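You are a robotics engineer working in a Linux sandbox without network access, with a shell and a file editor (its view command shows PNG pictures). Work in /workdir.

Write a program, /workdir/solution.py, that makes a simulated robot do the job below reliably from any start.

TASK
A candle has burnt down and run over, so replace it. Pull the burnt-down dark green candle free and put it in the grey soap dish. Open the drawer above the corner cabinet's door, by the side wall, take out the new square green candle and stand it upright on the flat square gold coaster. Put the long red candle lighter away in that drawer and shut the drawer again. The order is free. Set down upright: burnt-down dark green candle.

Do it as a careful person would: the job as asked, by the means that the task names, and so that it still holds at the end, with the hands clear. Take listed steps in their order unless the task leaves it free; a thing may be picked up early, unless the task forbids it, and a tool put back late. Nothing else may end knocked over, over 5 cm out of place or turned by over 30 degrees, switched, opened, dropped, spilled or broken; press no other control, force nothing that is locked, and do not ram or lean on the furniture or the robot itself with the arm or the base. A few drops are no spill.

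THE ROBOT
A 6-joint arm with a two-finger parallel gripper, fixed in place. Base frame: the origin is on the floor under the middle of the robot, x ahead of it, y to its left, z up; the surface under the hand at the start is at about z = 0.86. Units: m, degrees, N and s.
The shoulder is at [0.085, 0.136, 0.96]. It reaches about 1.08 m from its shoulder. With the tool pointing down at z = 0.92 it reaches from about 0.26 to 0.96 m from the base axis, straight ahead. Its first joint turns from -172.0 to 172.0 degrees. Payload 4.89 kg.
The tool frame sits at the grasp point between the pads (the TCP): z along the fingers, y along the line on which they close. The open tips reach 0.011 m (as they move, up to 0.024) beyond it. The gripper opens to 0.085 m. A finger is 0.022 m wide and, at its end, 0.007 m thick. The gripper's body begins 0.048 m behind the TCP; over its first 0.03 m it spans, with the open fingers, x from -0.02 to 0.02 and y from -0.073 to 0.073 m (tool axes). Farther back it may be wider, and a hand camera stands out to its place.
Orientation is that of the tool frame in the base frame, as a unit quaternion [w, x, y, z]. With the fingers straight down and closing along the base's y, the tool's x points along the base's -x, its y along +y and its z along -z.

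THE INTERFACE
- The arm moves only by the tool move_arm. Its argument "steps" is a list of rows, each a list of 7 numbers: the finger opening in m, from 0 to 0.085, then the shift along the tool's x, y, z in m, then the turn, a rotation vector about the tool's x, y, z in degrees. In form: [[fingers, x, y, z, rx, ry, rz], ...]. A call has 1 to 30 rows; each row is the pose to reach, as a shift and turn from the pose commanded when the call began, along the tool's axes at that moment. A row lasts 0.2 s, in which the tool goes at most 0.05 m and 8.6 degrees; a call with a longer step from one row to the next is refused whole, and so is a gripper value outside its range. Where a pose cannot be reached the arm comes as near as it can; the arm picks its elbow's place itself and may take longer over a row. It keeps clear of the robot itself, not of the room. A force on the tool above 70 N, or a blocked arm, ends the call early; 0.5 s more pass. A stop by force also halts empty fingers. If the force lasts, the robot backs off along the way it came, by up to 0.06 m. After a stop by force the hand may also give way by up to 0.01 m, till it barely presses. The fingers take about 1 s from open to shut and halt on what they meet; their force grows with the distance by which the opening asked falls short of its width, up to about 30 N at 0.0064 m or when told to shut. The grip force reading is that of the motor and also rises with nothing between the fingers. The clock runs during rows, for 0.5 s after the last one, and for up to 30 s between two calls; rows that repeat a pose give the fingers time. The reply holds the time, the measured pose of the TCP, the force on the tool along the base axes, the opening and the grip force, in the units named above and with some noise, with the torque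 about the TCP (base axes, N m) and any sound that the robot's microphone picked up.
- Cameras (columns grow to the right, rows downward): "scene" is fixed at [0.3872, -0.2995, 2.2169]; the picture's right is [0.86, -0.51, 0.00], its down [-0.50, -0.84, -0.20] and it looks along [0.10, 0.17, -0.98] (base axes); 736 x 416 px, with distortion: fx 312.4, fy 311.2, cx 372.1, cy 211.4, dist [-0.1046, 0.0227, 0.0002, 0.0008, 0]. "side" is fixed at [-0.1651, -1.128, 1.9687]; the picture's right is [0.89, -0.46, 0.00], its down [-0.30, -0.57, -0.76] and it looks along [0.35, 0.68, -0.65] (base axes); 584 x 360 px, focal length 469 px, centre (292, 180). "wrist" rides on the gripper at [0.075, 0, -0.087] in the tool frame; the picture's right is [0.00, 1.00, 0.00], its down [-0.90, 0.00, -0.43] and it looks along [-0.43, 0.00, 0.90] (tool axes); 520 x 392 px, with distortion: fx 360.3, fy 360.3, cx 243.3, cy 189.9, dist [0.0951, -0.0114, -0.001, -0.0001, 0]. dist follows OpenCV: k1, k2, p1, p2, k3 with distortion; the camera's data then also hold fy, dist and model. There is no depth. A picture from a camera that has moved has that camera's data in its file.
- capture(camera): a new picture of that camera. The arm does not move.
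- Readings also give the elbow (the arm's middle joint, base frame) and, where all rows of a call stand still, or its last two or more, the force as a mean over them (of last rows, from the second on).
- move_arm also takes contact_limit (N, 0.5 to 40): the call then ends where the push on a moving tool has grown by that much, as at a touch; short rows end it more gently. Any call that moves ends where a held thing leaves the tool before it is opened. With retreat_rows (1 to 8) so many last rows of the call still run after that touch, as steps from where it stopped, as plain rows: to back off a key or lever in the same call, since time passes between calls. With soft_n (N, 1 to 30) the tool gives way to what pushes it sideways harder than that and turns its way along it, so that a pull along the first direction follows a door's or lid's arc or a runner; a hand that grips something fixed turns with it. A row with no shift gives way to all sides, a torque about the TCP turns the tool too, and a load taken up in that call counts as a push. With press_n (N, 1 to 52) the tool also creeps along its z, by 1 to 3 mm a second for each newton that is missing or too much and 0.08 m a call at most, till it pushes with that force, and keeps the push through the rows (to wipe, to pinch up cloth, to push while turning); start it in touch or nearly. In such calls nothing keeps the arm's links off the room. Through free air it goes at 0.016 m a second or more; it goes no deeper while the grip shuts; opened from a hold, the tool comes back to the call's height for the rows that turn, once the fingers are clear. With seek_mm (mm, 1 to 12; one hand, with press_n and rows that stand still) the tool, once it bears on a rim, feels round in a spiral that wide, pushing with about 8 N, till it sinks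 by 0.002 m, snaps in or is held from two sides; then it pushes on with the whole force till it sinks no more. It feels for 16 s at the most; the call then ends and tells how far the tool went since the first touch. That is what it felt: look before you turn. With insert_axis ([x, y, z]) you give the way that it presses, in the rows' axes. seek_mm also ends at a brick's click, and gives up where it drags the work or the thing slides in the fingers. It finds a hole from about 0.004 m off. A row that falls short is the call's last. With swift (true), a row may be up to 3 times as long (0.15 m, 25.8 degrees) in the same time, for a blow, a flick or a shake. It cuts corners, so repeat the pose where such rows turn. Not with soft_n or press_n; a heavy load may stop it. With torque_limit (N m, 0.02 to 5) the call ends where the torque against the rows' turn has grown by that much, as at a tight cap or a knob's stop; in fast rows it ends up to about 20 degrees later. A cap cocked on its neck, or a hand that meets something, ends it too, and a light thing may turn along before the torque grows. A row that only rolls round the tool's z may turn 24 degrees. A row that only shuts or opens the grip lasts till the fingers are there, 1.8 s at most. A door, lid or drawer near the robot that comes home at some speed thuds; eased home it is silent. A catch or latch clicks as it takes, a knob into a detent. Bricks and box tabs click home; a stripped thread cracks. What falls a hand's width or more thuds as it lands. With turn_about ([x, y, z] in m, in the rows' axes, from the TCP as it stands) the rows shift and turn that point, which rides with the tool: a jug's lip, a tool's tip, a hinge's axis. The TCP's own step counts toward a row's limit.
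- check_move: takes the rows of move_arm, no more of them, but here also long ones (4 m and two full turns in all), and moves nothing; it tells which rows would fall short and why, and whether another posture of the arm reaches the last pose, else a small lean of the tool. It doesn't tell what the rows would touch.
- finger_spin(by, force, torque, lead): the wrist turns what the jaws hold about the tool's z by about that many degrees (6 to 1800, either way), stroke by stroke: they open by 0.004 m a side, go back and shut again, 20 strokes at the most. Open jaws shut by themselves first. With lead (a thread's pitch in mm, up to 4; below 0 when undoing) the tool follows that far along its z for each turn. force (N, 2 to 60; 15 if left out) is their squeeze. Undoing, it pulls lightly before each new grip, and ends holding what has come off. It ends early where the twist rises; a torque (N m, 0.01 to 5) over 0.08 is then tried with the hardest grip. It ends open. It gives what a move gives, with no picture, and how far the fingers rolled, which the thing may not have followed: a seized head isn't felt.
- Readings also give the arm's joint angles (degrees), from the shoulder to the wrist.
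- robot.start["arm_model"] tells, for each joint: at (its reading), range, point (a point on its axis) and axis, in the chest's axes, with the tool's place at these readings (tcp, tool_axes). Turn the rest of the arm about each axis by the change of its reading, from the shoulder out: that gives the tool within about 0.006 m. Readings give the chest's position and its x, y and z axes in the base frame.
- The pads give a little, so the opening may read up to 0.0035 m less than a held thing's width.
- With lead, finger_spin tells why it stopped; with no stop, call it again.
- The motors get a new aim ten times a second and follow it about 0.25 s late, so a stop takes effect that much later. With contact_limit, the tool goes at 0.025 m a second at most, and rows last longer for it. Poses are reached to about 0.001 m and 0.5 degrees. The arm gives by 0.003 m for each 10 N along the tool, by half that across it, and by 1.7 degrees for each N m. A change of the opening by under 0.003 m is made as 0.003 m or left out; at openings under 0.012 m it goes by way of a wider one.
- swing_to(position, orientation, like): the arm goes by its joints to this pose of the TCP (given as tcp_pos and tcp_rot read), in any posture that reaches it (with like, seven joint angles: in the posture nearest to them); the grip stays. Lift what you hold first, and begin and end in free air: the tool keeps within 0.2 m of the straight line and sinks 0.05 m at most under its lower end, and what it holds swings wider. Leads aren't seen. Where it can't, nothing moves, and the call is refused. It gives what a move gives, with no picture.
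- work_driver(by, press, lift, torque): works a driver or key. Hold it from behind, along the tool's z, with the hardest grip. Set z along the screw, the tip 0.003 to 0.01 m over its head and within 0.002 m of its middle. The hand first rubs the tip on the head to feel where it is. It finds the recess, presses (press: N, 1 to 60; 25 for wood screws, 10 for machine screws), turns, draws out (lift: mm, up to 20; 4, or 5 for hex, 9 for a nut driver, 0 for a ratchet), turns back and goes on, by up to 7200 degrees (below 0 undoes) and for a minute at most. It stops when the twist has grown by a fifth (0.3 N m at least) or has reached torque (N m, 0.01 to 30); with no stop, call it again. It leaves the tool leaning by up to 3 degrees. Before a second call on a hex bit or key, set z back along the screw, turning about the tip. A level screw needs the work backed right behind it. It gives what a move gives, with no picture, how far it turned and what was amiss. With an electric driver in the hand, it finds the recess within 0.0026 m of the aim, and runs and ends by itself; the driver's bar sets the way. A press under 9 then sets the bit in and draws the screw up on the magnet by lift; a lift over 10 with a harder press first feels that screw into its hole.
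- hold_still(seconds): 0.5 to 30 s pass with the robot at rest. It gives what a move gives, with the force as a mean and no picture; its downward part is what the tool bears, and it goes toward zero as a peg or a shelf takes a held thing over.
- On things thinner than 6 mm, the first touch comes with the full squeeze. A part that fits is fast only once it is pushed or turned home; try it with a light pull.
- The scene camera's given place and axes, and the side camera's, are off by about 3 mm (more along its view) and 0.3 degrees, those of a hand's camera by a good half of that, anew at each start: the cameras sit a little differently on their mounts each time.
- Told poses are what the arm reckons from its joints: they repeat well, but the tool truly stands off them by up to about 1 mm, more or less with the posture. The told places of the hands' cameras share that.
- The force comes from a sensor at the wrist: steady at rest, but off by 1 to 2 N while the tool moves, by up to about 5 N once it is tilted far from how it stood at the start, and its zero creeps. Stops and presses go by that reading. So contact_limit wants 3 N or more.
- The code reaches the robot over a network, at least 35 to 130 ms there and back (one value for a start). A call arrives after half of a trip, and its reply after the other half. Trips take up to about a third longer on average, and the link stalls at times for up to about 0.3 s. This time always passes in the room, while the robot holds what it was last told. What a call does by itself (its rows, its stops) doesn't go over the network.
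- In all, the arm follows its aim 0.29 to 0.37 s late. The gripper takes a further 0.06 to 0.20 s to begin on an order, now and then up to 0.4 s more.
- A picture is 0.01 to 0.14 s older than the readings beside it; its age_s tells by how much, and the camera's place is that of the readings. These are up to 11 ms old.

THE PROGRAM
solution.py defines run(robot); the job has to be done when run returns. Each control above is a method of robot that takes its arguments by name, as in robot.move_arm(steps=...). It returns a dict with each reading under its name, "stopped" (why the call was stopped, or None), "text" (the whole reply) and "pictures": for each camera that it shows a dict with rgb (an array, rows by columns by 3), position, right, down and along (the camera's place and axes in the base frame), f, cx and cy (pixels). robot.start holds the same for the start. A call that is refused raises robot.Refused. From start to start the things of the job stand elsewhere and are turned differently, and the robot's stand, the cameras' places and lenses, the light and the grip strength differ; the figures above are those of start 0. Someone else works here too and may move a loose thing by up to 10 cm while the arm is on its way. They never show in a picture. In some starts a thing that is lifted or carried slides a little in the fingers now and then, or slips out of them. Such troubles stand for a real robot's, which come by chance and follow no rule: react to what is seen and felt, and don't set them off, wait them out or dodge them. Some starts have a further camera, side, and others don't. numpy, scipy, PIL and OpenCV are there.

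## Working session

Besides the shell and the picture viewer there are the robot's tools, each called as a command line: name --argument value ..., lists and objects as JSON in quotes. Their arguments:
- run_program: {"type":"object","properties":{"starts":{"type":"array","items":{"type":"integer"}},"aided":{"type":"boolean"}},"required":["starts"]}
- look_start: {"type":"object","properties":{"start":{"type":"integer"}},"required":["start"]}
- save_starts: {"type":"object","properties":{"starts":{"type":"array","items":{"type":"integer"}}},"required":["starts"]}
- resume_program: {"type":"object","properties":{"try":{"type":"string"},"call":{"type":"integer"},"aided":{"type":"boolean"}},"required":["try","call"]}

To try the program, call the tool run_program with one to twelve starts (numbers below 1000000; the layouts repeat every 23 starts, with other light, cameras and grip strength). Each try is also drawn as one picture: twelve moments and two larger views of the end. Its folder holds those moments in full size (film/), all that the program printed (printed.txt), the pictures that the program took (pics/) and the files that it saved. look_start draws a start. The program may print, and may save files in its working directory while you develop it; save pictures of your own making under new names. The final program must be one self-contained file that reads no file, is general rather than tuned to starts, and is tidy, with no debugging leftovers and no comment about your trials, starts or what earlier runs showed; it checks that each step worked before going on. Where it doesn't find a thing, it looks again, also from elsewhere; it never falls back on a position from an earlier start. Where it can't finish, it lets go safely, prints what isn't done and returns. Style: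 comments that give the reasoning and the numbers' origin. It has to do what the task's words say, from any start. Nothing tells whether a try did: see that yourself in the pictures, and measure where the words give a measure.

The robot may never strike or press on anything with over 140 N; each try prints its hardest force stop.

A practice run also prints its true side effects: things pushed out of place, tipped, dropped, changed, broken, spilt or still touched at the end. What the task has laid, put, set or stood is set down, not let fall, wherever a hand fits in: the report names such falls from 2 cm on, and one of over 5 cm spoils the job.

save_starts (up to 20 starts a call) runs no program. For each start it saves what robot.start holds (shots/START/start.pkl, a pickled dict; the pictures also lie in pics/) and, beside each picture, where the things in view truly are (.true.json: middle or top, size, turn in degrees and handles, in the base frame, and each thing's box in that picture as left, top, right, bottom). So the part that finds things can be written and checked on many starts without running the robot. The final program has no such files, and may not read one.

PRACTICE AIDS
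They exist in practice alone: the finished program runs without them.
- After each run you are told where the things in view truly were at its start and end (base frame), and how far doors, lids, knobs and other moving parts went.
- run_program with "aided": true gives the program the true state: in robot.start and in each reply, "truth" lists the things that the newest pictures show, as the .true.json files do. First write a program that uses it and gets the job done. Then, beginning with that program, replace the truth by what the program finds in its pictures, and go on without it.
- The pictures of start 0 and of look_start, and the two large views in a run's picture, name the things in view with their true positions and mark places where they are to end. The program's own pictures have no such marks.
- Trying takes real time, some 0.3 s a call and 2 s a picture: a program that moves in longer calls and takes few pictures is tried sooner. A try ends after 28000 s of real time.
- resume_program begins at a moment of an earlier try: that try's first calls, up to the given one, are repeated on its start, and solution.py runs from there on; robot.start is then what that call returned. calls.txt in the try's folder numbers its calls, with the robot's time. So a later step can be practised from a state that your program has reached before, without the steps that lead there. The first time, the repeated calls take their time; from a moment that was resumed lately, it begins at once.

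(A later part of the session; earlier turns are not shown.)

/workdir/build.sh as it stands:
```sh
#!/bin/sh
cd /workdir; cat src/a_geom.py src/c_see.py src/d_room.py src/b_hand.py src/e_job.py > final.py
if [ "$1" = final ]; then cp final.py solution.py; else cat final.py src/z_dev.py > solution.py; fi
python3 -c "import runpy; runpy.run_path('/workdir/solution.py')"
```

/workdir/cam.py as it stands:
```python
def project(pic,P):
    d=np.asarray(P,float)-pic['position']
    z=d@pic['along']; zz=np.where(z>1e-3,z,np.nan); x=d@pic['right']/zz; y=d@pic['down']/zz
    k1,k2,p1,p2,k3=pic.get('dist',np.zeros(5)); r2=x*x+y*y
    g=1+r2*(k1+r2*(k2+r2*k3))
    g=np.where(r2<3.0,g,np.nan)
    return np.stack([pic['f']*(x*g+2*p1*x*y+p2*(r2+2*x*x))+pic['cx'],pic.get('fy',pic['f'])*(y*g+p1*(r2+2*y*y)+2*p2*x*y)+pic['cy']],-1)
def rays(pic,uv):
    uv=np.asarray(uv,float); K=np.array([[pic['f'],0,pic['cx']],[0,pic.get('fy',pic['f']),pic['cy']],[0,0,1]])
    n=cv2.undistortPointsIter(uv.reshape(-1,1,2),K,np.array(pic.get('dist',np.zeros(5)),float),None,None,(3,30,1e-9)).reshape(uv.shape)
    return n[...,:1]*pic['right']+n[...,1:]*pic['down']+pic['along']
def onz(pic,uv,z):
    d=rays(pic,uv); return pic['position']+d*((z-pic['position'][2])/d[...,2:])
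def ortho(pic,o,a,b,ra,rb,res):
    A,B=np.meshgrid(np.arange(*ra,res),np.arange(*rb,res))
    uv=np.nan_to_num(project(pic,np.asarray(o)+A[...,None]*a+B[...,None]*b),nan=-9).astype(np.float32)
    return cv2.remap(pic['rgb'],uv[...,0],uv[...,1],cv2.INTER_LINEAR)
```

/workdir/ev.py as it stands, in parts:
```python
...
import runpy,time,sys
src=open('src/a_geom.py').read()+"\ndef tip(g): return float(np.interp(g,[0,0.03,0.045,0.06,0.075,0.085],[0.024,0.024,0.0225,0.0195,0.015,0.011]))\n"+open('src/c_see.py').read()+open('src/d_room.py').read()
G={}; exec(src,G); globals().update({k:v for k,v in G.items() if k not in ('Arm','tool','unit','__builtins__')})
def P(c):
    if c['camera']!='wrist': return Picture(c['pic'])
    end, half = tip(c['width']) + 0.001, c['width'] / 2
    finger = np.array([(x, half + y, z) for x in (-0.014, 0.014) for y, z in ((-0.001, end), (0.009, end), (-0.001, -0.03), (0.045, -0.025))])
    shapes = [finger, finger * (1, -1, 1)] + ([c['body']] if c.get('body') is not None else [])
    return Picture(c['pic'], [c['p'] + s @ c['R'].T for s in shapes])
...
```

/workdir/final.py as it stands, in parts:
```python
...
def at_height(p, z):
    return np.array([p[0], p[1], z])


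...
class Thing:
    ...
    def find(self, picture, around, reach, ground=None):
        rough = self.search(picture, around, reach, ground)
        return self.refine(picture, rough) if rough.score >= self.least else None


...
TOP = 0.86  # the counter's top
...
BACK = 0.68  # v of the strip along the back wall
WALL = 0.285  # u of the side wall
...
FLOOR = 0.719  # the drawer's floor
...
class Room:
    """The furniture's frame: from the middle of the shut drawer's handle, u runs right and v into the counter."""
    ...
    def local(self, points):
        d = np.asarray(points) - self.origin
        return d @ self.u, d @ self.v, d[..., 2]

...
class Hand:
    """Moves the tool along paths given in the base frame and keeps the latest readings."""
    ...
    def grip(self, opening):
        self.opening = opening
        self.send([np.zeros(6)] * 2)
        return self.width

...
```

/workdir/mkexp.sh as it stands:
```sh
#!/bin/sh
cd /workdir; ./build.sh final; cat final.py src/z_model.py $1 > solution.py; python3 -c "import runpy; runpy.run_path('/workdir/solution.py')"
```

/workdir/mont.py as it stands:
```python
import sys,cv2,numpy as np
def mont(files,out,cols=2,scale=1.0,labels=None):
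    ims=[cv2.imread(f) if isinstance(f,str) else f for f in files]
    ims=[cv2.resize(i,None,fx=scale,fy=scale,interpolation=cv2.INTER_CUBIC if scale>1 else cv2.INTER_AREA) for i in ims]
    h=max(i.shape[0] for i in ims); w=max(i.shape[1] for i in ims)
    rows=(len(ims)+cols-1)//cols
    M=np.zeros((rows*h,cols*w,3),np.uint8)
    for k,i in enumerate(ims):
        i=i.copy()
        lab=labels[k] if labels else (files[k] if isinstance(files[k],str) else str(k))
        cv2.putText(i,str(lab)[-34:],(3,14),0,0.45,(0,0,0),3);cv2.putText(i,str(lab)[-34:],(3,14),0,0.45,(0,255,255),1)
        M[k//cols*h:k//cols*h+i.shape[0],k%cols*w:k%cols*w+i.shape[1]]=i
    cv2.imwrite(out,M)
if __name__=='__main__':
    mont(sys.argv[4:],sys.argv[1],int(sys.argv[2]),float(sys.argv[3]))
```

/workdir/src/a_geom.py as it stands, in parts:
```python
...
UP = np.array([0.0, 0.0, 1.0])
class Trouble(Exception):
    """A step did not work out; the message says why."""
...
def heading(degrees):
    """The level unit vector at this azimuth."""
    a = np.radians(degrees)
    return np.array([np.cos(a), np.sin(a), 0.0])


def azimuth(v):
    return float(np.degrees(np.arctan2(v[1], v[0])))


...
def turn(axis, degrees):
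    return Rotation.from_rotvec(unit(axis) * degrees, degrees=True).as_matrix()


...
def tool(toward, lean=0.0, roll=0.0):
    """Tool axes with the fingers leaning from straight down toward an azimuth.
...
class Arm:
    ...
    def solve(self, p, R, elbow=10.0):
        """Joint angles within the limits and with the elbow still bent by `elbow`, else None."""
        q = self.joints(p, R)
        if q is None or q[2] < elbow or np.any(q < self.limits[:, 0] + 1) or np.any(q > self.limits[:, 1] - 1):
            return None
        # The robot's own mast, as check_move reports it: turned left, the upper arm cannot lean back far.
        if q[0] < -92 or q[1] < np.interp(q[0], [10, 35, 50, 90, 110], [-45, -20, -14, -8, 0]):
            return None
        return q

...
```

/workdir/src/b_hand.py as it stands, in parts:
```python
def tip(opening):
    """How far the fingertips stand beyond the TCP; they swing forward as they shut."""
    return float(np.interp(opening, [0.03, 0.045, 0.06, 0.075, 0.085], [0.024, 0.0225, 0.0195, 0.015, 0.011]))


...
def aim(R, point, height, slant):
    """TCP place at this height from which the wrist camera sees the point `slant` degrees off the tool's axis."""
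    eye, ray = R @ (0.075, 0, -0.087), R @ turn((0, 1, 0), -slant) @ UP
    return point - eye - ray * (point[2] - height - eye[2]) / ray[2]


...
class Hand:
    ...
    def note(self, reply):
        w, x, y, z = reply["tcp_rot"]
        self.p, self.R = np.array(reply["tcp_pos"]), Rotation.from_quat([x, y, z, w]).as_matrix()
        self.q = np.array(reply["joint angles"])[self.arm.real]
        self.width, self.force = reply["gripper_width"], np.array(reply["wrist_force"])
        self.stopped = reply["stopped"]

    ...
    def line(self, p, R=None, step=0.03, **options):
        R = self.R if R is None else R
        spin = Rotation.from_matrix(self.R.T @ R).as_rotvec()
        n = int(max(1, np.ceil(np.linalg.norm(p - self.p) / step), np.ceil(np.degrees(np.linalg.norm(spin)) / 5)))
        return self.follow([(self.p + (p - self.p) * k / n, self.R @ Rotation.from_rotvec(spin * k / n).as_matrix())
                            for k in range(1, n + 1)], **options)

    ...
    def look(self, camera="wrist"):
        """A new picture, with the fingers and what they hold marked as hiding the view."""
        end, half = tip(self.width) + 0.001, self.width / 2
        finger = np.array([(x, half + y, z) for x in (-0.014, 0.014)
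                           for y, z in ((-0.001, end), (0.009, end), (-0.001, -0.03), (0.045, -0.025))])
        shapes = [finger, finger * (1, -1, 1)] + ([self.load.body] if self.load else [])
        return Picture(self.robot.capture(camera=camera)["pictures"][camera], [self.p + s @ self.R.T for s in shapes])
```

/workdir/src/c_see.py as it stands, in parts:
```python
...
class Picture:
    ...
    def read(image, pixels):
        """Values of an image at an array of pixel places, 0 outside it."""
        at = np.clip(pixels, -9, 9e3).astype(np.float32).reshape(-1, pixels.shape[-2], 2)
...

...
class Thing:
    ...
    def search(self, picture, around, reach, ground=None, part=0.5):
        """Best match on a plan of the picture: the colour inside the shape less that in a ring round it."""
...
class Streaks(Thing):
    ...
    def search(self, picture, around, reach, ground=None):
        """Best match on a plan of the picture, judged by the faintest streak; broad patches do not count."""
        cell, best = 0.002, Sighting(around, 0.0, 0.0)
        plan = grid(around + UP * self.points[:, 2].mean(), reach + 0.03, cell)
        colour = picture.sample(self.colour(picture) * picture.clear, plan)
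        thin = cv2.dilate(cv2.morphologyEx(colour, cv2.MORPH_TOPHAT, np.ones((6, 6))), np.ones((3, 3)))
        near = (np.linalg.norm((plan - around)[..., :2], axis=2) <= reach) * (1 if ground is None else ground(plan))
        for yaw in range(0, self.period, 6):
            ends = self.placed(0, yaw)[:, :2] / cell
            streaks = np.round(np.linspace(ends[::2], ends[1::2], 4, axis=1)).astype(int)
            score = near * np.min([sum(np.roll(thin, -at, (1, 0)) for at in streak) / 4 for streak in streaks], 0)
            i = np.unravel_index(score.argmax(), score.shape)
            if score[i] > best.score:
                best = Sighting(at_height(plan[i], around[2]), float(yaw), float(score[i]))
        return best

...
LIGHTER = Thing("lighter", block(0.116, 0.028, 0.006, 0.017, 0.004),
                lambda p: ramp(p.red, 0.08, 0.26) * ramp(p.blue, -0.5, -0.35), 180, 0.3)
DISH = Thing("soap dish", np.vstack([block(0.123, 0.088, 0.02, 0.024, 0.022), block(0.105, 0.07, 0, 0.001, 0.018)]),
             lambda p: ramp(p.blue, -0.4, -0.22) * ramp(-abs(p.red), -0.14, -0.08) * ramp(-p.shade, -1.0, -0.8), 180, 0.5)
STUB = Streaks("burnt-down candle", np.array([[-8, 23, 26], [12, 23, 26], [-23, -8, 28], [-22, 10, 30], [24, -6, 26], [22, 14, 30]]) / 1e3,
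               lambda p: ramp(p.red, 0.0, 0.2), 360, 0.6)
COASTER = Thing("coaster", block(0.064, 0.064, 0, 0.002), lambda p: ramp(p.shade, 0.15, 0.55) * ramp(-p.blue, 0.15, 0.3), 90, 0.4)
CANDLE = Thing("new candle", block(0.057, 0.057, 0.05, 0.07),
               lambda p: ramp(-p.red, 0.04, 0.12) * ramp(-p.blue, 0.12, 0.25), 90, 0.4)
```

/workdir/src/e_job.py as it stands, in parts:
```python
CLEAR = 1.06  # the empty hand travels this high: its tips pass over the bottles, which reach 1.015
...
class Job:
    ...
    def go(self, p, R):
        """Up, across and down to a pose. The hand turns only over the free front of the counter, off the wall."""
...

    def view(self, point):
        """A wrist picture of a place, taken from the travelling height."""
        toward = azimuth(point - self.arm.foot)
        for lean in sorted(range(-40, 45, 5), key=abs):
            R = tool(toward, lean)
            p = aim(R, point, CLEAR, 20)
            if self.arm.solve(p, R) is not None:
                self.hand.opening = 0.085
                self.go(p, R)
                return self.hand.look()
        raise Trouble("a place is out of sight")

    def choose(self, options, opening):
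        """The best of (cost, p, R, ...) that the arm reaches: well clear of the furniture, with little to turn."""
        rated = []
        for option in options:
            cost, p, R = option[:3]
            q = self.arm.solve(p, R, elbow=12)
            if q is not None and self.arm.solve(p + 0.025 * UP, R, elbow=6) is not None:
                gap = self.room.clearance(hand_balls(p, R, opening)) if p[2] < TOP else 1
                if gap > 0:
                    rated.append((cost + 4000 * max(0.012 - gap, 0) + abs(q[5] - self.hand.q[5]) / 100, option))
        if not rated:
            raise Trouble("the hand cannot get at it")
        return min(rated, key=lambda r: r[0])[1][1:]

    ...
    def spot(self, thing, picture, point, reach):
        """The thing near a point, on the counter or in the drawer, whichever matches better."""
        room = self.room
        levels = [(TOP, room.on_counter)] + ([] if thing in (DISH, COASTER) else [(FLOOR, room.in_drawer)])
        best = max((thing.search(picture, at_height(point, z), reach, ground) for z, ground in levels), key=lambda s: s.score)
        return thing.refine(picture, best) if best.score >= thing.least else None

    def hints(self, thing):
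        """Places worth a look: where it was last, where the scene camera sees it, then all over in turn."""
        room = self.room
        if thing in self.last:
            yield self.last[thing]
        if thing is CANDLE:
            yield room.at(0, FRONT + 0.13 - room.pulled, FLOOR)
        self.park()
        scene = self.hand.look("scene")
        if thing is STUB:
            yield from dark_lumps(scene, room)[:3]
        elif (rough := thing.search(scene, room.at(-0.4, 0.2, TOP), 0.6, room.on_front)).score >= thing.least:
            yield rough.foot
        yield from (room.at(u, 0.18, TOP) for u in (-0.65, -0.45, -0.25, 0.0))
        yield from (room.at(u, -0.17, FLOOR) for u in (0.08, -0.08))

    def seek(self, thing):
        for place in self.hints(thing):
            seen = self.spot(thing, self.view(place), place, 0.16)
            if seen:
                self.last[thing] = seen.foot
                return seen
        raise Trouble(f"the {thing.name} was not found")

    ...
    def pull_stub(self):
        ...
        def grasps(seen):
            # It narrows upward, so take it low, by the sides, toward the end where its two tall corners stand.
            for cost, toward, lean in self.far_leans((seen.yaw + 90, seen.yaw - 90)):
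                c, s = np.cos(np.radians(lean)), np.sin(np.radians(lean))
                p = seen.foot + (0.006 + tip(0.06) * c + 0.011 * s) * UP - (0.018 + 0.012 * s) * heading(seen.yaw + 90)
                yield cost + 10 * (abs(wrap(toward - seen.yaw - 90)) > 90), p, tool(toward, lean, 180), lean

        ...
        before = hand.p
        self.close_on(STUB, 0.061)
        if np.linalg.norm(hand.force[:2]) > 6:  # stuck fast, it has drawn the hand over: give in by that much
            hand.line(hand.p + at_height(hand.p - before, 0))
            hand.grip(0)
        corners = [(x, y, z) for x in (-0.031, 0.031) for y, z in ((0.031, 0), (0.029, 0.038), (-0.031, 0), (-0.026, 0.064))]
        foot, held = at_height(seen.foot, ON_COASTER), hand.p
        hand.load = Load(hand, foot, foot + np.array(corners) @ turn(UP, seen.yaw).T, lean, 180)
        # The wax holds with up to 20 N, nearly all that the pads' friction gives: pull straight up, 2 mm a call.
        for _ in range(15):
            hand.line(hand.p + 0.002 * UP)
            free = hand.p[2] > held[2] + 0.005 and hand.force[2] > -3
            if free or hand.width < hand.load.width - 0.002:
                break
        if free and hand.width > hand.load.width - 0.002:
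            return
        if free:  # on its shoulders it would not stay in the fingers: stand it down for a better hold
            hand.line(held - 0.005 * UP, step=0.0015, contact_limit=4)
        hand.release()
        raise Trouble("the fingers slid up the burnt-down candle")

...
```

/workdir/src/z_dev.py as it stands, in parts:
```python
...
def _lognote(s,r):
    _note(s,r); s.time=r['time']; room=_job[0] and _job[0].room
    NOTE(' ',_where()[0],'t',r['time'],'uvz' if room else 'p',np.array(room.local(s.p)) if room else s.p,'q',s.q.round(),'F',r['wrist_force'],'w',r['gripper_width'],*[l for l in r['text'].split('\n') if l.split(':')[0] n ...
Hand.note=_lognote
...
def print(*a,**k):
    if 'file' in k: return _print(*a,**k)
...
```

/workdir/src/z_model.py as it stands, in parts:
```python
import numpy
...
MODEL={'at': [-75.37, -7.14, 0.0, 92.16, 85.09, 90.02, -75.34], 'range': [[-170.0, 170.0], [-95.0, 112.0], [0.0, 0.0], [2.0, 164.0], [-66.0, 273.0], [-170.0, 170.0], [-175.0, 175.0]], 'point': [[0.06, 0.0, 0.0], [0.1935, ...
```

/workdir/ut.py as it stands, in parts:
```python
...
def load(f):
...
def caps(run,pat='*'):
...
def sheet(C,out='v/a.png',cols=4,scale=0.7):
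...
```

View /workdir/v/a.png

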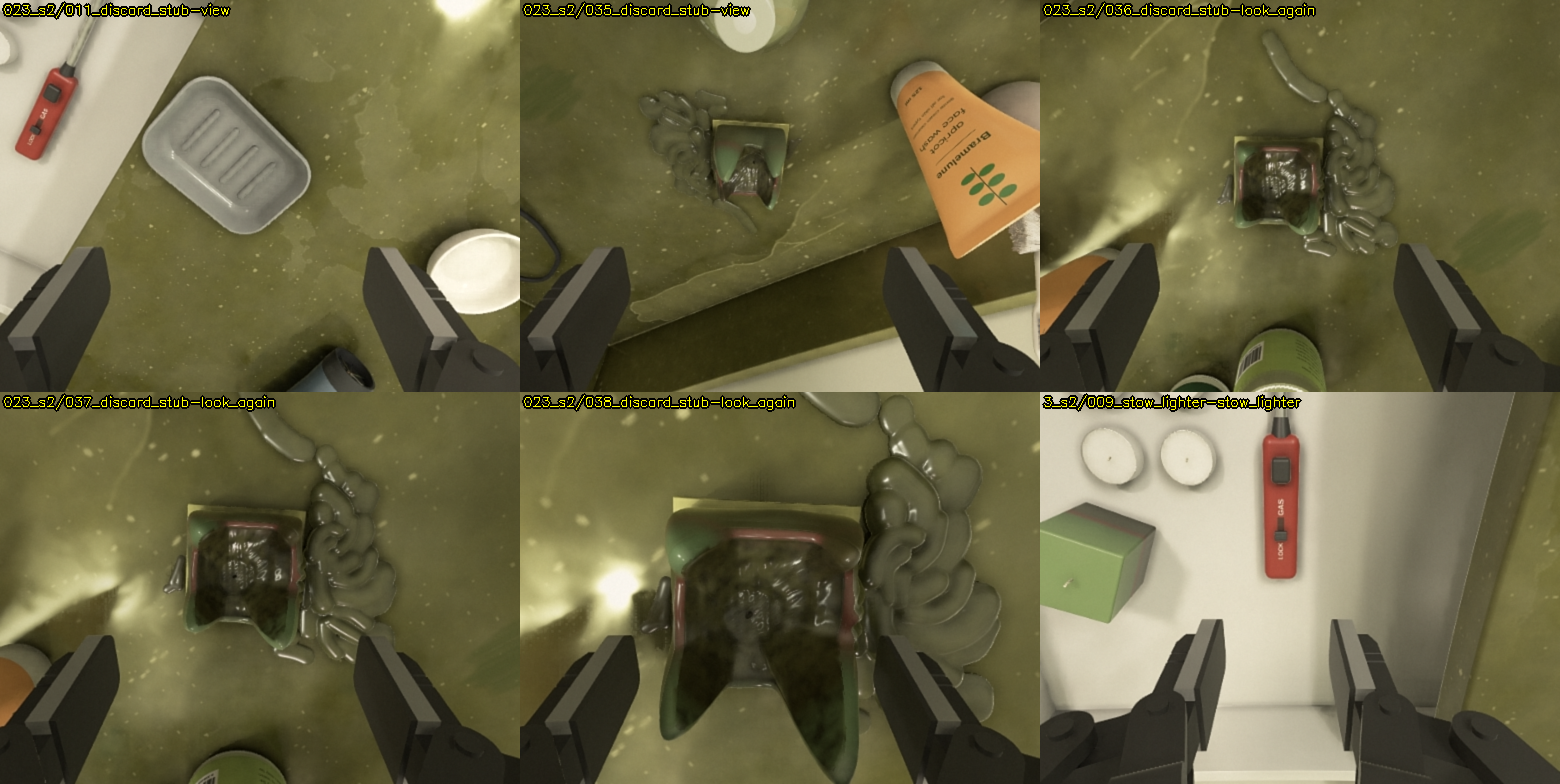

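```bash
cd /workdir && cp -r src old/src_0950 && python3 - <<'E'
import re
def sub(f,a,b,n=1):
    s=open(f).read(); assert s.count(a)>=1,(f,a); open(f,'w').write(s.replace(a,b,n))
sub('src/a_geom.py','q[0] < -92','q[0] < -105')
sub('src/c_see.py','''        thin = cv2.dilate(cv2.morphologyEx(colour, cv2.MORPH_TOPHAT, np.ones((6, 6))), np.ones((3, 3)))
''','''        broad = cv2.morphologyEx(colour, cv2.MORPH_OPEN, np.ones((7, 7)))
        thin = cv2.dilate(np.maximum(colour - cv2.dilate(broad, np.ones((11, 11))), 0), np.ones((3, 3)))
''')
J='src/e_job.py'
s=open(J).read()
a=s.index('    def view(self, point):'); b=s.index('    def choose(')
s=s[:a]+'''    def view(self, point, overhead=False):
        """A wrist picture of a place from the travelling height; overhead, the camera looks straight down on it."""
        room = self.room
        u, v, z = room.local(point)
        point = room.at(min(u, WALL - 0.15), min(v, BACK - 0.11), z)  # the hand keeps off the walls
        toward, (best, roll) = azimuth(point - self.arm.foot), (20, 180) if overhead else (0, 0)
        for lean, skew in sorted(itertools.product(range(-40, 45, 5), (0, 10, -10)), key=lambda c: abs(c[0] - best)):
            R = tool(toward + skew, lean, roll)
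            p = aim(R, point, CLEAR, 20)
            if self.arm.solve(p, R) is not None:
                self.hand.opening = 0.085
                self.go(p, R)
                return self.hand.look()
        raise Trouble("a place is out of sight")

'''+s[b:]
s=s.replace('''([] if thing in (DISH, COASTER) else [(FLOOR, room.in_drawer)])''','''([(FLOOR, room.in_drawer)] if thing in (LIGHTER, CANDLE) else [])''')
s=s.replace('''        yield from (room.at(u, -0.17, FLOOR) for u in (0.08, -0.08))
''','''        if thing in (LIGHTER, CANDLE):
            yield from (room.at(u, -0.17, FLOOR) for u in (0.08, -0.08))
''')
s=s.replace('self.view(place), place, 0.16)','self.view(place, overhead=thing in (STUB, COASTER)), place, 0.16)')
s=s.replace('''p = seen.foot + (0.006 + tip(0.06) * c + 0.011 * s) * UP - (0.018 + 0.012 * s) * heading(seen.yaw + 90)''',
'''p = seen.foot + (0.004 + tip(0.06) * c + 0.011 * s) * UP - (0.006 + 0.02 * s) * heading(seen.yaw + 90)''')
a=s.index('        # The wax holds with up to 20 N'); b=s.index('        if free and hand.width')
s=s[:a]+'''        # A straight pull takes up to 27 N, more than a weak grip's friction gives. So pull with a third of the grip's
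        # force and rock it by a few degrees, which cracks the wax from one edge; only then pull harder.
        rocked = 0
        for _ in range(20):
            if -hand.force[2] > hand.squeeze / 3 and rocked < 4:
                rocked, rock, pivot = rocked + 1, turn(heading(seen.yaw), -1), foot + 0.006 * UP
                hand.line(pivot + rock @ (hand.p - pivot), rock @ hand.R)
            else:
                hand.line(hand.p + 0.0015 * UP)
            free = hand.p[2] > held[2] + 0.005 and hand.force[2] > -3
            if free or hand.width < hand.load.width - 0.002:
                break
'''+s[b:]
open(J,'w').write(s)
sub('src/b_hand.py','''        self.width, self.force = reply["gripper_width"], np.array(reply["wrist_force"])
        self.stopped = reply["stopped"]''','''        self.width, self.squeeze = reply["gripper_width"], reply["gripper_force"]
        self.force, self.stopped = np.array(reply["wrist_force"]), reply["stopped"]''')
sub('src/z_dev.py',"'w',r['gripper_width'],","'w',r['gripper_width'],'g',r['gripper_force'],")
E
./build.sh && python3 - <<'E'
exec(open('/workdir/ev.py').read())
C=caps('023_start2')
for i in (13,20,21,35,36,37,38):
    c=C[i-1]; room=Room(c['room'][0],c['room'][1]); room.pulled=c['room'][2]
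    at=room.at(0,-0.1,FLOOR) if i in(20,21) else room.at(-0.083,0.567,TOP)
    print(i,STUB.search(P(c),at,0.1).score)
E
```

```text
13 0.5710500478744507
20 0.0403682142496109
21 0.044120315462350845
35 0.5746151804924011
36 0.8914873003959656
37 0.9048414826393127
38 0.9143549203872681
```

run_program --starts '[2,7]'

```text
start 2: the program ran to its end; ended at 142 s after 75 calls; force stops 0; side effects: lighter was dropped, not set down; candle lighter was let fall 7 cm into its place; picture: runs/028_start2/film.png
truly, at the start (base frame, m): burnt-down candle middle [1.009, 0.2, 0.894], turned -81.0 degrees; soap dish middle [0.639, -0.116, 0.872], turned 35.0 degrees; corner cabinet drawer middle [0.887, -0.039, 0.737], slid to 0.0 (shut 0.0, open 0.615); candle coaster middle [1.008, 0.202, 0.861], turned -81.0 degrees; candle lighter middle [0.31, 0.266, 0.87], turned -162.0 degrees; candle lid middle [0.651, 0.403, 0.923], turned -45.0 degrees; lighter button middle [0.328, 0.272, 0.884], slid to -0.0 (shut 0.0, open 0.005); candle snuffer middle [0.476, 0.462, 0.877], turned 133.0 degrees; jar candle middle [0.651, 0.403, 0.893], turned -45.0 degrees; plastic scraper middle [0.657, 0.183, 0.867], turned -41.0 degrees; tealight holder middle [0.576, 0.484, 0.873], turned -45.0 degrees; mouthwash cap middle [0.802, 0.279, 0.97], turned -85.0 degrees; soap pump middle [0.826, 0.23, 1.003], slid to -0.0 (shut 0.0, open 0.009); spray bottle middle [0.566, 0.601, 0.995], turned -60.0 degrees; mouthwash bottle middle [0.802, 0.279, 0.918], turned -85.0 degrees; top vanity drawer middle [0.51, 0.34, 0.742], slid to 0.0 (shut 0.0, open 0.615)
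truly, at the end (base frame, m): burnt-down candle middle [1.009, 0.2, 0.894], turned -81.0 degrees; soap dish middle [0.639, -0.116, 0.872], turned 35.0 degrees; corner cabinet drawer middle [0.606, -0.321, 0.737], slid to 0.3985 (shut 0.0, open 0.615); new square candle middle [0.525, -0.447, 0.754], turned -66.0 degrees; candle coaster middle [1.008, 0.202, 0.861], turned -81.0 degrees; candle lighter middle [0.314, 0.268, 0.87], turned -148.0 degrees; corner cabinet drawer inside top [0.656, -0.27, 0.72], turned -45.0 degrees; lighter safety slide middle [0.374, 0.305, 0.882], slid to 0.0 (shut 0.0, open 0.01); lighter button middle [0.331, 0.279, 0.884], slid to -0.0 (shut 0.0, open 0.005); candle snuffer middle [0.476, 0.462, 0.877], turned 133.0 degrees; top vanity drawer middle [0.51, 0.34, 0.742], slid to 0.0 (shut 0.0, open 0.615); tealight holder middle [0.576, 0.484, 0.873], turned -45.0 degrees; candle lid middle [0.651, 0.403, 0.923], turned -45.0 degrees; jar candle middle [0.651, 0.403, 0.893], turned -45.0 degrees; plastic scraper middle [0.657, 0.183, 0.867], turned -41.0 degrees; sponge middle [0.41, 0.622, 0.876]
truly, parts that move: corner cabinet drawer slides from 0 (shut) to 615 (open) mm: 0 at the start, 0 to 398.5 on the way, 398.5 at the end; lighter button slides from 0 (shut) to 5 (open) mm: -0 at the start, -0 to -0 on the way, -0 at the end; soap pump slides from 0 (shut) to 9 (open) mm: -0 at the start, -0 to -0 on the way, -0 at the end; top vanity drawer slides from 0 (shut) to 615 (open) mm: 0 at the start, 0 to 0 on the way, 0 at the end; vanity light switch turns from -25 (shut) to 25 (open) degrees: 25 at the start, 25 to 25 on the way, 25 at the end; corner cabinet door turns from 0 (shut) to 108 (open) degrees: 0 at the start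, 0 to 0 on the way, 0 at the end; lighter safety slide slides from 0 (shut) to 10 (open) mm: 0 at the start, 0 to 0 on the way, 0 at the end; second vanity drawer slides from 0 (shut) to 615 (open) mm: 0 at the start, 0 to 0 on the way, 0 at the end
55.5 trying again: it slipped out of the fingers
74.2 trying again: the lighter is not between the fingers
97.5 trying again: the lighter is not between the fingers
118.5 trying again: the lighter is not between the fingers
140.1 trying again: the lighter is not between the fingers
142.3 Not done: put the lighter away (the lighter is not between the fingers).

start 7: the program ran to its end; ended at 296 s after 189 calls; force stops 0; side effects: none; picture: runs/028_start7/film.png
truly, at the start (base frame, m): burnt-down candle middle [0.938, 0.271, 0.894], turned -81.0 degrees; soap dish middle [0.587, 0.026, 0.872], turned 44.0 degrees; corner cabinet drawer middle [0.817, 0.032, 0.737], slid to 0.0 (shut 0.0, open 0.615); candle coaster middle [0.938, 0.273, 0.861], turned -81.0 degrees; candle lighter middle [0.338, 0.256, 0.87], turned 37.0 degrees; small dish middle [0.707, 0.149, 0.875], turned -45.0 degrees; plastic scraper middle [0.586, 0.254, 0.867], turned -41.0 degrees; soap pump middle [0.755, 0.301, 1.003], slid to -0.0 (shut 0.0, open 0.009); bath oil cap middle [0.799, 0.247, 0.975], turned -80.0 degrees; mouthwash cap middle [0.732, 0.35, 0.97], turned -85.0 degrees; hand soap bottle middle [0.757, 0.301, 0.924], turned -72.0 degrees; bath oil bottle middle [0.799, 0.247, 0.919], turned -80.0 degrees; mouthwash bottle middle [0.732, 0.35, 0.918], turned -85.0 degrees
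truly, at the end (base frame, m): burnt-down candle middle [0.938, 0.271, 0.894], turned -81.0 degrees; soap dish middle [0.587, 0.026, 0.872], turned 44.0 degrees; corner cabinet drawer middle [0.536, -0.248, 0.737], slid to 0.3965 (shut 0.0, open 0.615); new square candle middle [0.53, -0.487, 0.754], turned -101.0 degrees; candle coaster middle [0.938, 0.273, 0.861], turned -81.0 degrees; candle lighter middle [0.571, -0.291, 0.729], turned -44.0 degrees; corner cabinet drawer inside top [0.587, -0.198, 0.72], turned -45.0 degrees; bath oil cap middle [0.799, 0.247, 0.975], turned -80.0 degrees; wax drip middle [0.925, 0.309, 0.861], turned -81.0 degrees; wax slab middle [0.953, 0.214, 0.865], turned -81.0 degrees; wax lump middle [0.897, 0.234, 0.862], turned -81.0 degrees; face wash tube middle [0.849, 0.385, 0.935], turned 164.0 degrees; wax run middle [1.018, 0.274, 0.862], turned -81.0 degrees; bath oil bottle middle [0.799, 0.247, 0.919], turned -80.0 degrees; soap pump middle [0.755, 0.301, 1.003], slid to -0.0 (shut 0.0, open 0.009); toothbrush middle [0.864, 0.442, 0.959], turned -157.0 degrees
truly, parts that move: corner cabinet drawer slides from 0 (shut) to 615 (open) mm: 0 at the start, 0 to 396.5 on the way, 396.5 at the end; soap pump slides from 0 (shut) to 9 (open) mm: -0 at the start, -0 to -0 on the way, -0 at the end; vanity light switch turns from -25 (shut) to 25 (open) degrees: 25 at the start, 25 to 25 on the way, 25 at the end; corner cabinet door turns from 0 (shut) to 108 (open) degrees: 0 at the start, 0 to 0 on the way, 0 at the end; top vanity drawer slides from 0 (shut) to 615 (open) mm: 0 at the start, 0 to 0 on the way, 0 at the end; lighter safety slide slides from 0 (shut) to 10 (open) mm: 0 at the start, 0 to 0 on the way, 0 at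 the end; lighter button slides from 0 (shut) to 5 (open) mm: -0 at the start, -0 to -0 on the way, -0 at the end; second vanity drawer slides from 0 (shut) to 615 (open) mm: 0 at the start, 0 to 0 on the way, 0 at the end
115.4 trying again: the fingers slid up the burnt-down candle
159.8 trying again: the fingers slid up the burnt-down candle
204.3 trying again: the fingers slid up the burnt-down candle
248.9 trying again: the fingers slid up the burnt-down candle
294.3 trying again: the fingers slid up the burnt-down candle
295.7 Not done: put the burnt-down candle in the dish (the fingers slid up the burnt-down candle).
```

```bash
cd /workdir && sed -n 28,75p runs/028_start2/log.txt | cut -c1-260; echo; grep -n "pull_stub\|close_on\|PRINT" runs/028_start7/log.txt | head -40 | cut -c1-200; python3 - <<'E'
exec(open('/workdir/ut.py').read())
C=caps('028_start2')
sheet(C[6:14],cols=4,scale=0.75)
E
```

```text
    refine lighter [-0.5982  0.1641  0.86  ] -26.7 0.77
  reach_for t 46.3 uvz [-0.5989  0.1637  0.9563] q [ 24.  -8. 125. 118.  90.   5.] F [0.3, 0.0, 0.3] w 0.05 g 0.1
look 7 wrist stow_lighter-look_again
    search lighter [-0.6003  0.162   0.86  ] -26.8 0.75
    search lighter [-0.5982  0.1641  0.719 ] -44.8 0.0
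    refine lighter [-0.5985  0.1639  0.86  ] -26.6 0.75
  reach_for t 49.9 uvz [-0.5979  0.1637  0.9121] q [ 24.  -4. 130. 126.  90.   5.] F [0.0, 0.4, 0.7] w 0.05 g 0.0
  reach_for t 51.5 uvz [-0.5976  0.1637  0.8874] q [ 24.  -1. 132. 131.  90.   6.] F [0.7, 0.4, 0.4] w 0.05 g 0.0
look 8 wrist stow_lighter-look_again
    search lighter [-0.5985  0.1639  0.86  ] -26.8 0.7
    search lighter [-0.5985  0.1639  0.719 ] -44.8 0.0
    refine lighter [-0.5976  0.1647  0.86  ] -26.7 0.7
  close_on t 53.9 uvz [-0.5977  0.1635  0.8875] q [ 24.  -1. 132. 131.  90.   6.] F [0.7, 0.7, 0.4] w 0.0279 g 31.1
  stow_lighter t 55.5 uvz [-0.5981  0.163   0.9994] q [ 24. -10. 121. 110.  90.   6.] F [-0.1, 0.3, -0.2] w 0.0 g 10.8 stopped in row 3: the held thing left the tool; the commanded pose is now the measured one
PRINT trying again: it slipped out of the fingers
  view t 60.3 uvz [-0.08   -0.1806  1.0603] q [-52.   5.  97. 102.  90. -14.] F [-0.3, 0.2, 0.2] w 0.0853 g 0.1
look 9 wrist stow_lighter-view
  view t 64.9 uvz [-0.6004  0.1333  1.0575] q [ 23. -18. 117. 100.  90. -20.] F [0.0, -0.2, -0.1] w 0.0853 g 0.0
look 10 wrist stow_lighter-view
    search lighter [-0.6087  0.1736  0.86  ] -14.8 0.73
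    search lighter [-0.5981  0.163   0.719 ] -44.8 0.0
    refine lighter [-0.6091  0.1738  0.86  ] -12.7 0.73
  reach_for t 67.0 uvz [-0.6084  0.174   1.0168] q [ 25. -10. 118. 108.  90.  -7.] F [0.0, 0.0, -0.1] w 0.0504 g 0.1
look 11 wrist stow_lighter-look_again
    search lighter [-0.6091  0.1738  0.86  ] -14.8 0.73
    search lighter [-0.6091  0.1738  0.719 ] -44.8 0.0
    refine lighter [-0.6094  0.1734  0.86  ] -12.8 0.73
  reach_for t 69.0 uvz [-0.6096  0.1727  0.9575] q [ 26.  -7. 124. 118.  90.  -6.] F [0.2, 0.0, 0.0] w 0.0504 g 0.1
look 12 wrist stow_lighter-look_again
    search lighter [-0.6094  0.1734  0.86  ] -14.8 0.72
    search lighter [-0.6094  0.1734  0.719 ] -44.8 0.0
    refine lighter [-0.6092  0.1743  0.86  ] -12.7 0.72
  reach_for t 72.5 uvz [-0.6093  0.1738  0.912 ] q [ 26.  -2. 128. 126.  90.  -6.] F [0.2, 0.2, -0.3] w 0.0504 g 0.0
  reach_for t 74.2 uvz [-0.6084  0.1752  0.8868] q [ 26.   1. 130. 131.  90.  -6.] F [-0.1, -0.1, -0.4] w 0.0504 g 0.1
look 13 wrist stow_lighter-look_again
    search lighter [-0.6029  0.2103  0.86  ] -8.8 0.69
    search lighter [-0.6092  0.1743  0.719 ] -44.8 0.0
    refine lighter [-0.6009  0.215   0.86  ] -9.2 0.69
PRINT trying again: the lighter is not between the fingers
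  back_off t 76.5 uvz [-0.6097  0.1743  0.9997] q [ 26.  -9. 120. 111.  90.  -6.] F [0.0, 0.4, -1.3] w 0.0504 g 0.0
  view t 82.0 uvz [-0.0803 -0.1807  1.0589] q [-52.   5.  97. 102.  90. -14.] F [0.0, 0.0, -0.4] w 0.0853 g 0.1
look 14 wrist stow_lighter-view
  view t 87.7 uvz [-0.6     0.1866  1.0579] q [ 25.  -9. 111. 101.  90. -18.] F [0.5, -0.3, -0.4] w 0.0853 g 0.0
look 15 wrist stow_lighter-view
    search lighter [-0.6093  0.1726  0.86  ] -14.8 0.73
    search lighter [-0.6009  0.215   0.719 ] -44.8 0.0
    refine lighter [-0.6096  0.1729  0.86  ] -13.0 0.73
  reach_for t 90.0 uvz [-0.6095  0.173   1.0161] q [ 26. -10. 118. 108.  90.  -6.] F [0.0, 0.2, 0.0] w 0.0504 g 0.0

40:  close_on t 48.7 uvz [-0.5014  0.0801  0.8874] q [ 19. -16. 143. 128.  90. -19.] F [0.3, -0.2, 0.4] w 0.0281 g 24.4
79:  close_on t 98.4 uvz [-0.085   0.5595  0.8874] q [  9.  62.  36. 108.  89. 174.] F [1.3, -6.4, 3.7] w 0.0631 g 24.7
80:  pull_stub t 99.2 uvz [-0.085   0.5596  0.8874] q [  9.  62.  36. 108.  89. 174.] F [-0.8, 0.7, 3.7] w 0.0631 g 24.1
81:  pull_stub t 100.3 uvz [-0.085   0.5596  0.8874] q [  9.  62.  36. 108.  89. 174.] F [-0.8, 0.8, 3.9] w 0.0631 g 23.6
82:  pull_stub t 101.2 uvz [-0.085   0.5596  0.8874] q [  9.  62.  36. 108.  89. 174.] F [-0.4, 1.1, 2.7] w 0.0631 g 24.3
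83:  pull_stub t 102.1 uvz [-0.085   0.5596  0.8874] q [  9.  62.  36. 108.  89. 174.] F [0.0, 1.1, -1.4] w 0.0631 g 24.3
84:  pull_stub t 103.0 uvz [-0.085   0.5596  0.8875] q [  9.  62.  36. 107.  89. 174.] F [-1.0, 1.1, -4.7] w 0.0631 g 24.5
85:  pull_stub t 103.9 uvz [-0.0849  0.5599  0.8882] q [  9.  62.  36. 107.  89. 174.] F [-1.0, 0.9, -8.0] w 0.0629 g 23.6
86:  pull_stub t 104.8 uvz [-0.0847  0.5604  0.8895] q [  9.  62.  34. 105.  89. 174.] F [-1.2, 0.8, -6.6] w 0.0624 g 23.0
87:  pull_stub t 105.7 uvz [-0.0847  0.5604  0.8898] q [  9.  63.  34. 105.  89. 174.] F [-2.0, 0.5, -7.1] w 0.0624 g 22.8
88:  pull_stub t 106.5 uvz [-0.0847  0.5606  0.8909] q [  8.  62.  34. 105.  89. 174.] F [1.0, 2.7, -9.8] w 0.0619 g 22.6
89:  pull_stub t 107.4 uvz [-0.0846  0.5609  0.8913] q [  9.  63.  31. 103.  89. 174.] F [1.6, 2.7, -9.6] w 0.0619 g 22.2
90:  pull_stub t 108.3 uvz [-0.0845  0.5611  0.8914] q [  9.  64.  29. 101.  89. 174.] F [0.7, 2.9, -9.3] w 0.0619 g 22.1
91:  pull_stub t 109.2 uvz [-0.0842  0.5618  0.8936] q [  9.  65.  27.  98.  89. 174.] F [1.2, 2.9, -7.8] w 0.0617 g 20.9
92:  pull_stub t 110.1 uvz [-0.0842  0.5618  0.8937] q [  9.  66.  26.  98.  89. 174.] F [0.4, 2.5, -9.4] w 0.0617 g 20.6
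93:  pull_stub t 111.1 uvz [-0.0842  0.5618  0.894 ] q [  9.  66.  26.  98.  89. 174.] F [0.5, 2.9, -11.8] w 0.0612 g 20.8
94:  pull_stub t 112.6 uvz [-0.084   0.562   0.8976] q [  8.  66.  26.  97.  89. 174.] F [1.1, 3.2, -7.9] w 0.06 g 22.7
95:  pull_stub t 115.4 uvz [-0.0839  0.5622  0.8977] q [  8.  66.  26.  97.  89. 174.] F [0.2, 0.4, 0.1] w 0.0701 g 0.0
96:PRINT trying again: the fingers slid up the burnt-down candle
121:  close_on t 144.7 uvz [-0.0855  0.5593  0.8873] q [  9.  61.  37. 108.  89. 173.] F [0.4, -3.5, 4.6] w 0.0636 g 24.1
122:  pull_stub t 145.7 uvz [-0.0855  0.5593  0.8873] q [  9.  61.  37. 108.  89. 173.] F [1.0, -3.2, 1.4] w 0.0636 g 24.0
123:  pull_stub t 146.6 uvz [-0.0855  0.5593  0.8874] q [  9.  61.  37. 108.  89. 173.] F [1.4, -3.4, -0.1] w 0.0636 g 25.1
124:  pull_stub t 147.4 uvz [-0.0856  0.5594  0.8874] q [  9.  61.  37. 108.  89. 173.] F [2.0, -3.2, -3.2] w 0.0631 g 24.5
125:  pull_stub t 148.3 uvz [-0.0856  0.5594  0.8874] q [  9.  62.  36. 108.  90. 173.] F [-0.9, -5.4, -5.2] w 0.0631 g 24.5
126:  pull_stub t 149.4 uvz [-0.0856  0.5594  0.8875] q [  9.  62.  36. 108.  90. 173.] F [-0.7, -5.6, -8.2] w 0.0631 g 24.3
127:  pull_stub t 150.3 uvz [-0.0855  0.5596  0.8878] q [  9.  62.  35. 106.  90. 173.] F [-0.2, -5.1, -8.1] w 0.0631 g 23.9
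128:  pull_stub t 151.2 uvz [-0.0854  0.5599  0.8885] q [  9.  63.  32. 103.  90. 173.] F [0.6, -5.3, -7.9] w 0.0631 g 23.4
129:  pull_stub t 152.1 uvz [-0.0852  0.56    0.8887] q [  9.  64.  30. 101.  90. 174.] F [-0.3, -5.6, -7.0] w 0.0631 g 22.8
130:  pull_stub t 153.0 uvz [-0.0852  0.5601  0.8889] q [  9.  64.  30. 101.  90. 174.] F [0.6, -5.6, -9.5] w 0.0629 g 22.5
131:  pull_stub t 153.8 uvz [-0.0852  0.5602  0.889 ] q [  9.  65.  28.  99.  90. 174.] F [0.5, -5.5, -9.6] w 0.0629 g 22.6
132:  pull_stub t 154.7 uvz [-0.085   0.5604  0.89  ] q [  9.  65.  28.  99.  89. 174.] F [0.5, -5.0, -10.1] w 0.0629 g 23.0
133:  pull_stub t 155.6 uvz [-0.0849  0.5605  0.8908] q [  9.  65.  27.  99.  89. 174.] F [0.2, -5.0, -10.9] w 0.0624 g 22.2
134:  pull_stub t 156.5 uvz [-0.085   0.5608  0.8917] q [  9.  65.  27.  98.  89. 174.] F [0.2, -5.3, -12.0] w 0.0624 g 22.0
135:  pull_stub t 158.1 uvz [-0.0847  0.5611  0.8978] q [  9.  66.  26.  97.  89. 173.] F [2.1, -3.9, -5.5] w 0.0605 g 23.8
136:  pull_stub t 159.8 uvz [-0.0847  0.5611  0.8979] q [  9.  66.  25.  97.  89. 173.] F [0.1, -0.1, 0.1] w 0.0703 g 0.0
137:PRINT trying again: the fingers slid up the burnt-down candle
162:  close_on t 189.1 uvz [-0.085   0.5598  0.8874] q [  9.  61.  37. 109.  89. 174.] F [3.5, -4.6, 5.8] w 0.0631 g 24.4
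163:  pull_stub t 189.9 uvz [-0.085   0.5598  0.8874] q [  9.  62.  36. 108.  89. 174.] F [1.6, -6.5, 2.6] w 0.0631 g 24.3
164:  pull_stub t 190.8 uvz [-0.085   0.5599  0.8874] q [  9.  62.  36. 108.  89. 174.] F [1.9, -6.8, 0.9] w 0.0631 g 23.9
165:  pull_stub t 191.7 uvz [-0.085   0.5599  0.8875] q [  9.  62.  36. 108.  89. 174.] F [2.2, -6.7, -2.2] w 0.0631 g 23.8
```

View /workdir/v/a.png

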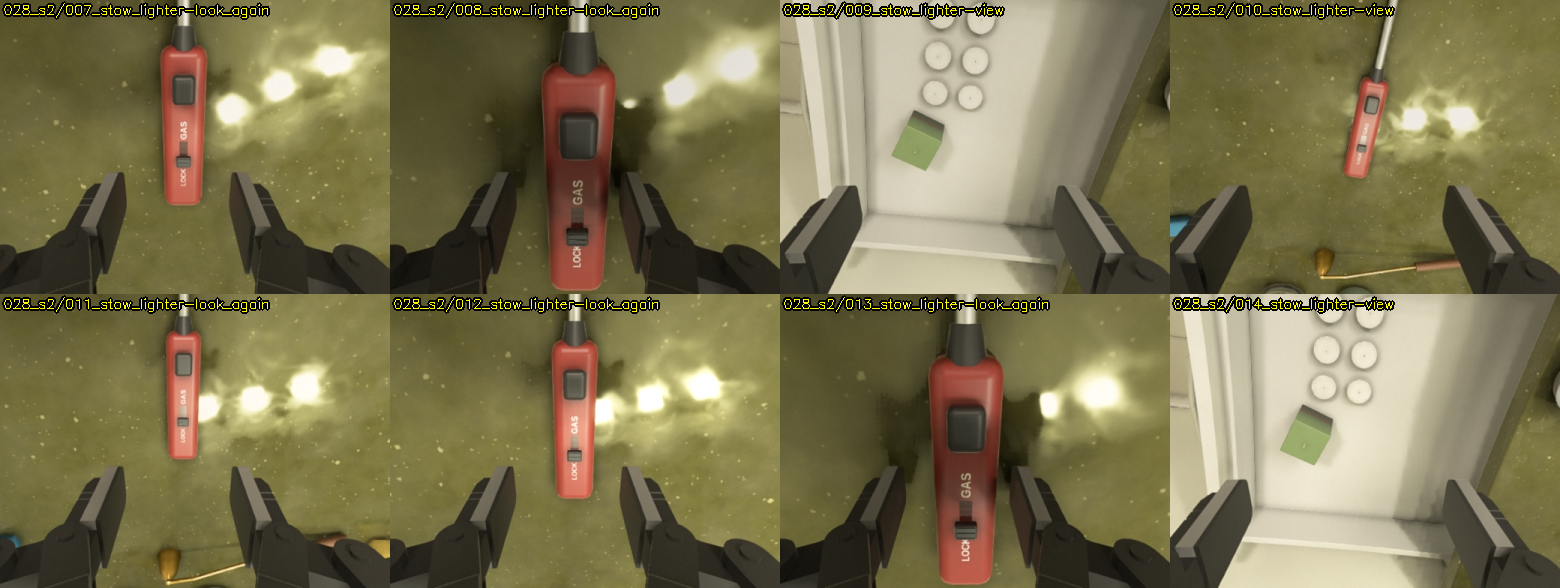

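```bash
cd /workdir && grep -n "" runs/028_start7/calls.txt | sed -n 42,58p | cut -c1-150; cat > src/x2.py <<'E'
def run(robot):
    robot.start.setdefault('arm_model',MODEL); np.set_printoptions(precision=2,suppress=True)
    h=Hand(robot); h.opening=0.08; M=[0]; n0=h.note
    def note(r): n0(r); M[0]=np.array(r['moment'])
    h.note=note
    s=STUB.find(h.look(),at_height(h.p,TOP),0.03); f=heading(s.yaw+90)
    foot=s.foot.copy(); side=heading(s.yaw); B=np.array([side,f,UP]); p0,R0=h.p.copy(),h.R.copy()
    def st(): return f'{(B@(h.p-p1)*1e3).round(1)} F{(B@h.force).round()} M{B@(M[0]+np.cross(h.p-foot,h.force))} w{h.width*1e3:.1f}'
    for name in MODES:
        h.opening=0.074; h.line(p0,R0); w=h.grip(0); p1=h.p.copy(); piv=foot+0.008*UP
        for k in range(6):
            if h.force[2]>-PRE: h.line(h.p+0.0015*UP)
        print(name,st())
        sg=-1 if name[-1]=='-' else 1
        for k in range(N):
            if name.startswith('shear'): h.line(h.p+sg*0.0012*side)
            else:
                Q=turn(sg*(f if name.startswith('roll') else side),1.0); h.line(piv+Q@(h.p-piv),Q@h.R)
            print('  ',st())
            if h.p[2]-p1[2]>0.002 and h.force[2]>-2 and h.width>0.061: print('free'); return
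        h.grip(0.074)
MODES=['roll+','roll-','shear-','shear+']; PRE=5; N=5
E
./mkexp.sh src/x2.py
```

```text
42:42 87.2 s move_arm
43:43 87.2 s capture
44:44 89.2 s move_arm
45:45 89.2 s capture
46:46 91.1 s move_arm
47:47 91.1 s capture
48:48 94.2 s move_arm
49:49 95.9 s move_arm
50:50 95.9 s capture
51:51 98.4 s move_arm
52:52 99.2 s move_arm
53:53 100.3 s move_arm
54:54 101.2 s move_arm
55:55 102.1 s move_arm
56:56 103.0 s move_arm
57:57 103.9 s move_arm
58:58 104.8 s move_arm
```

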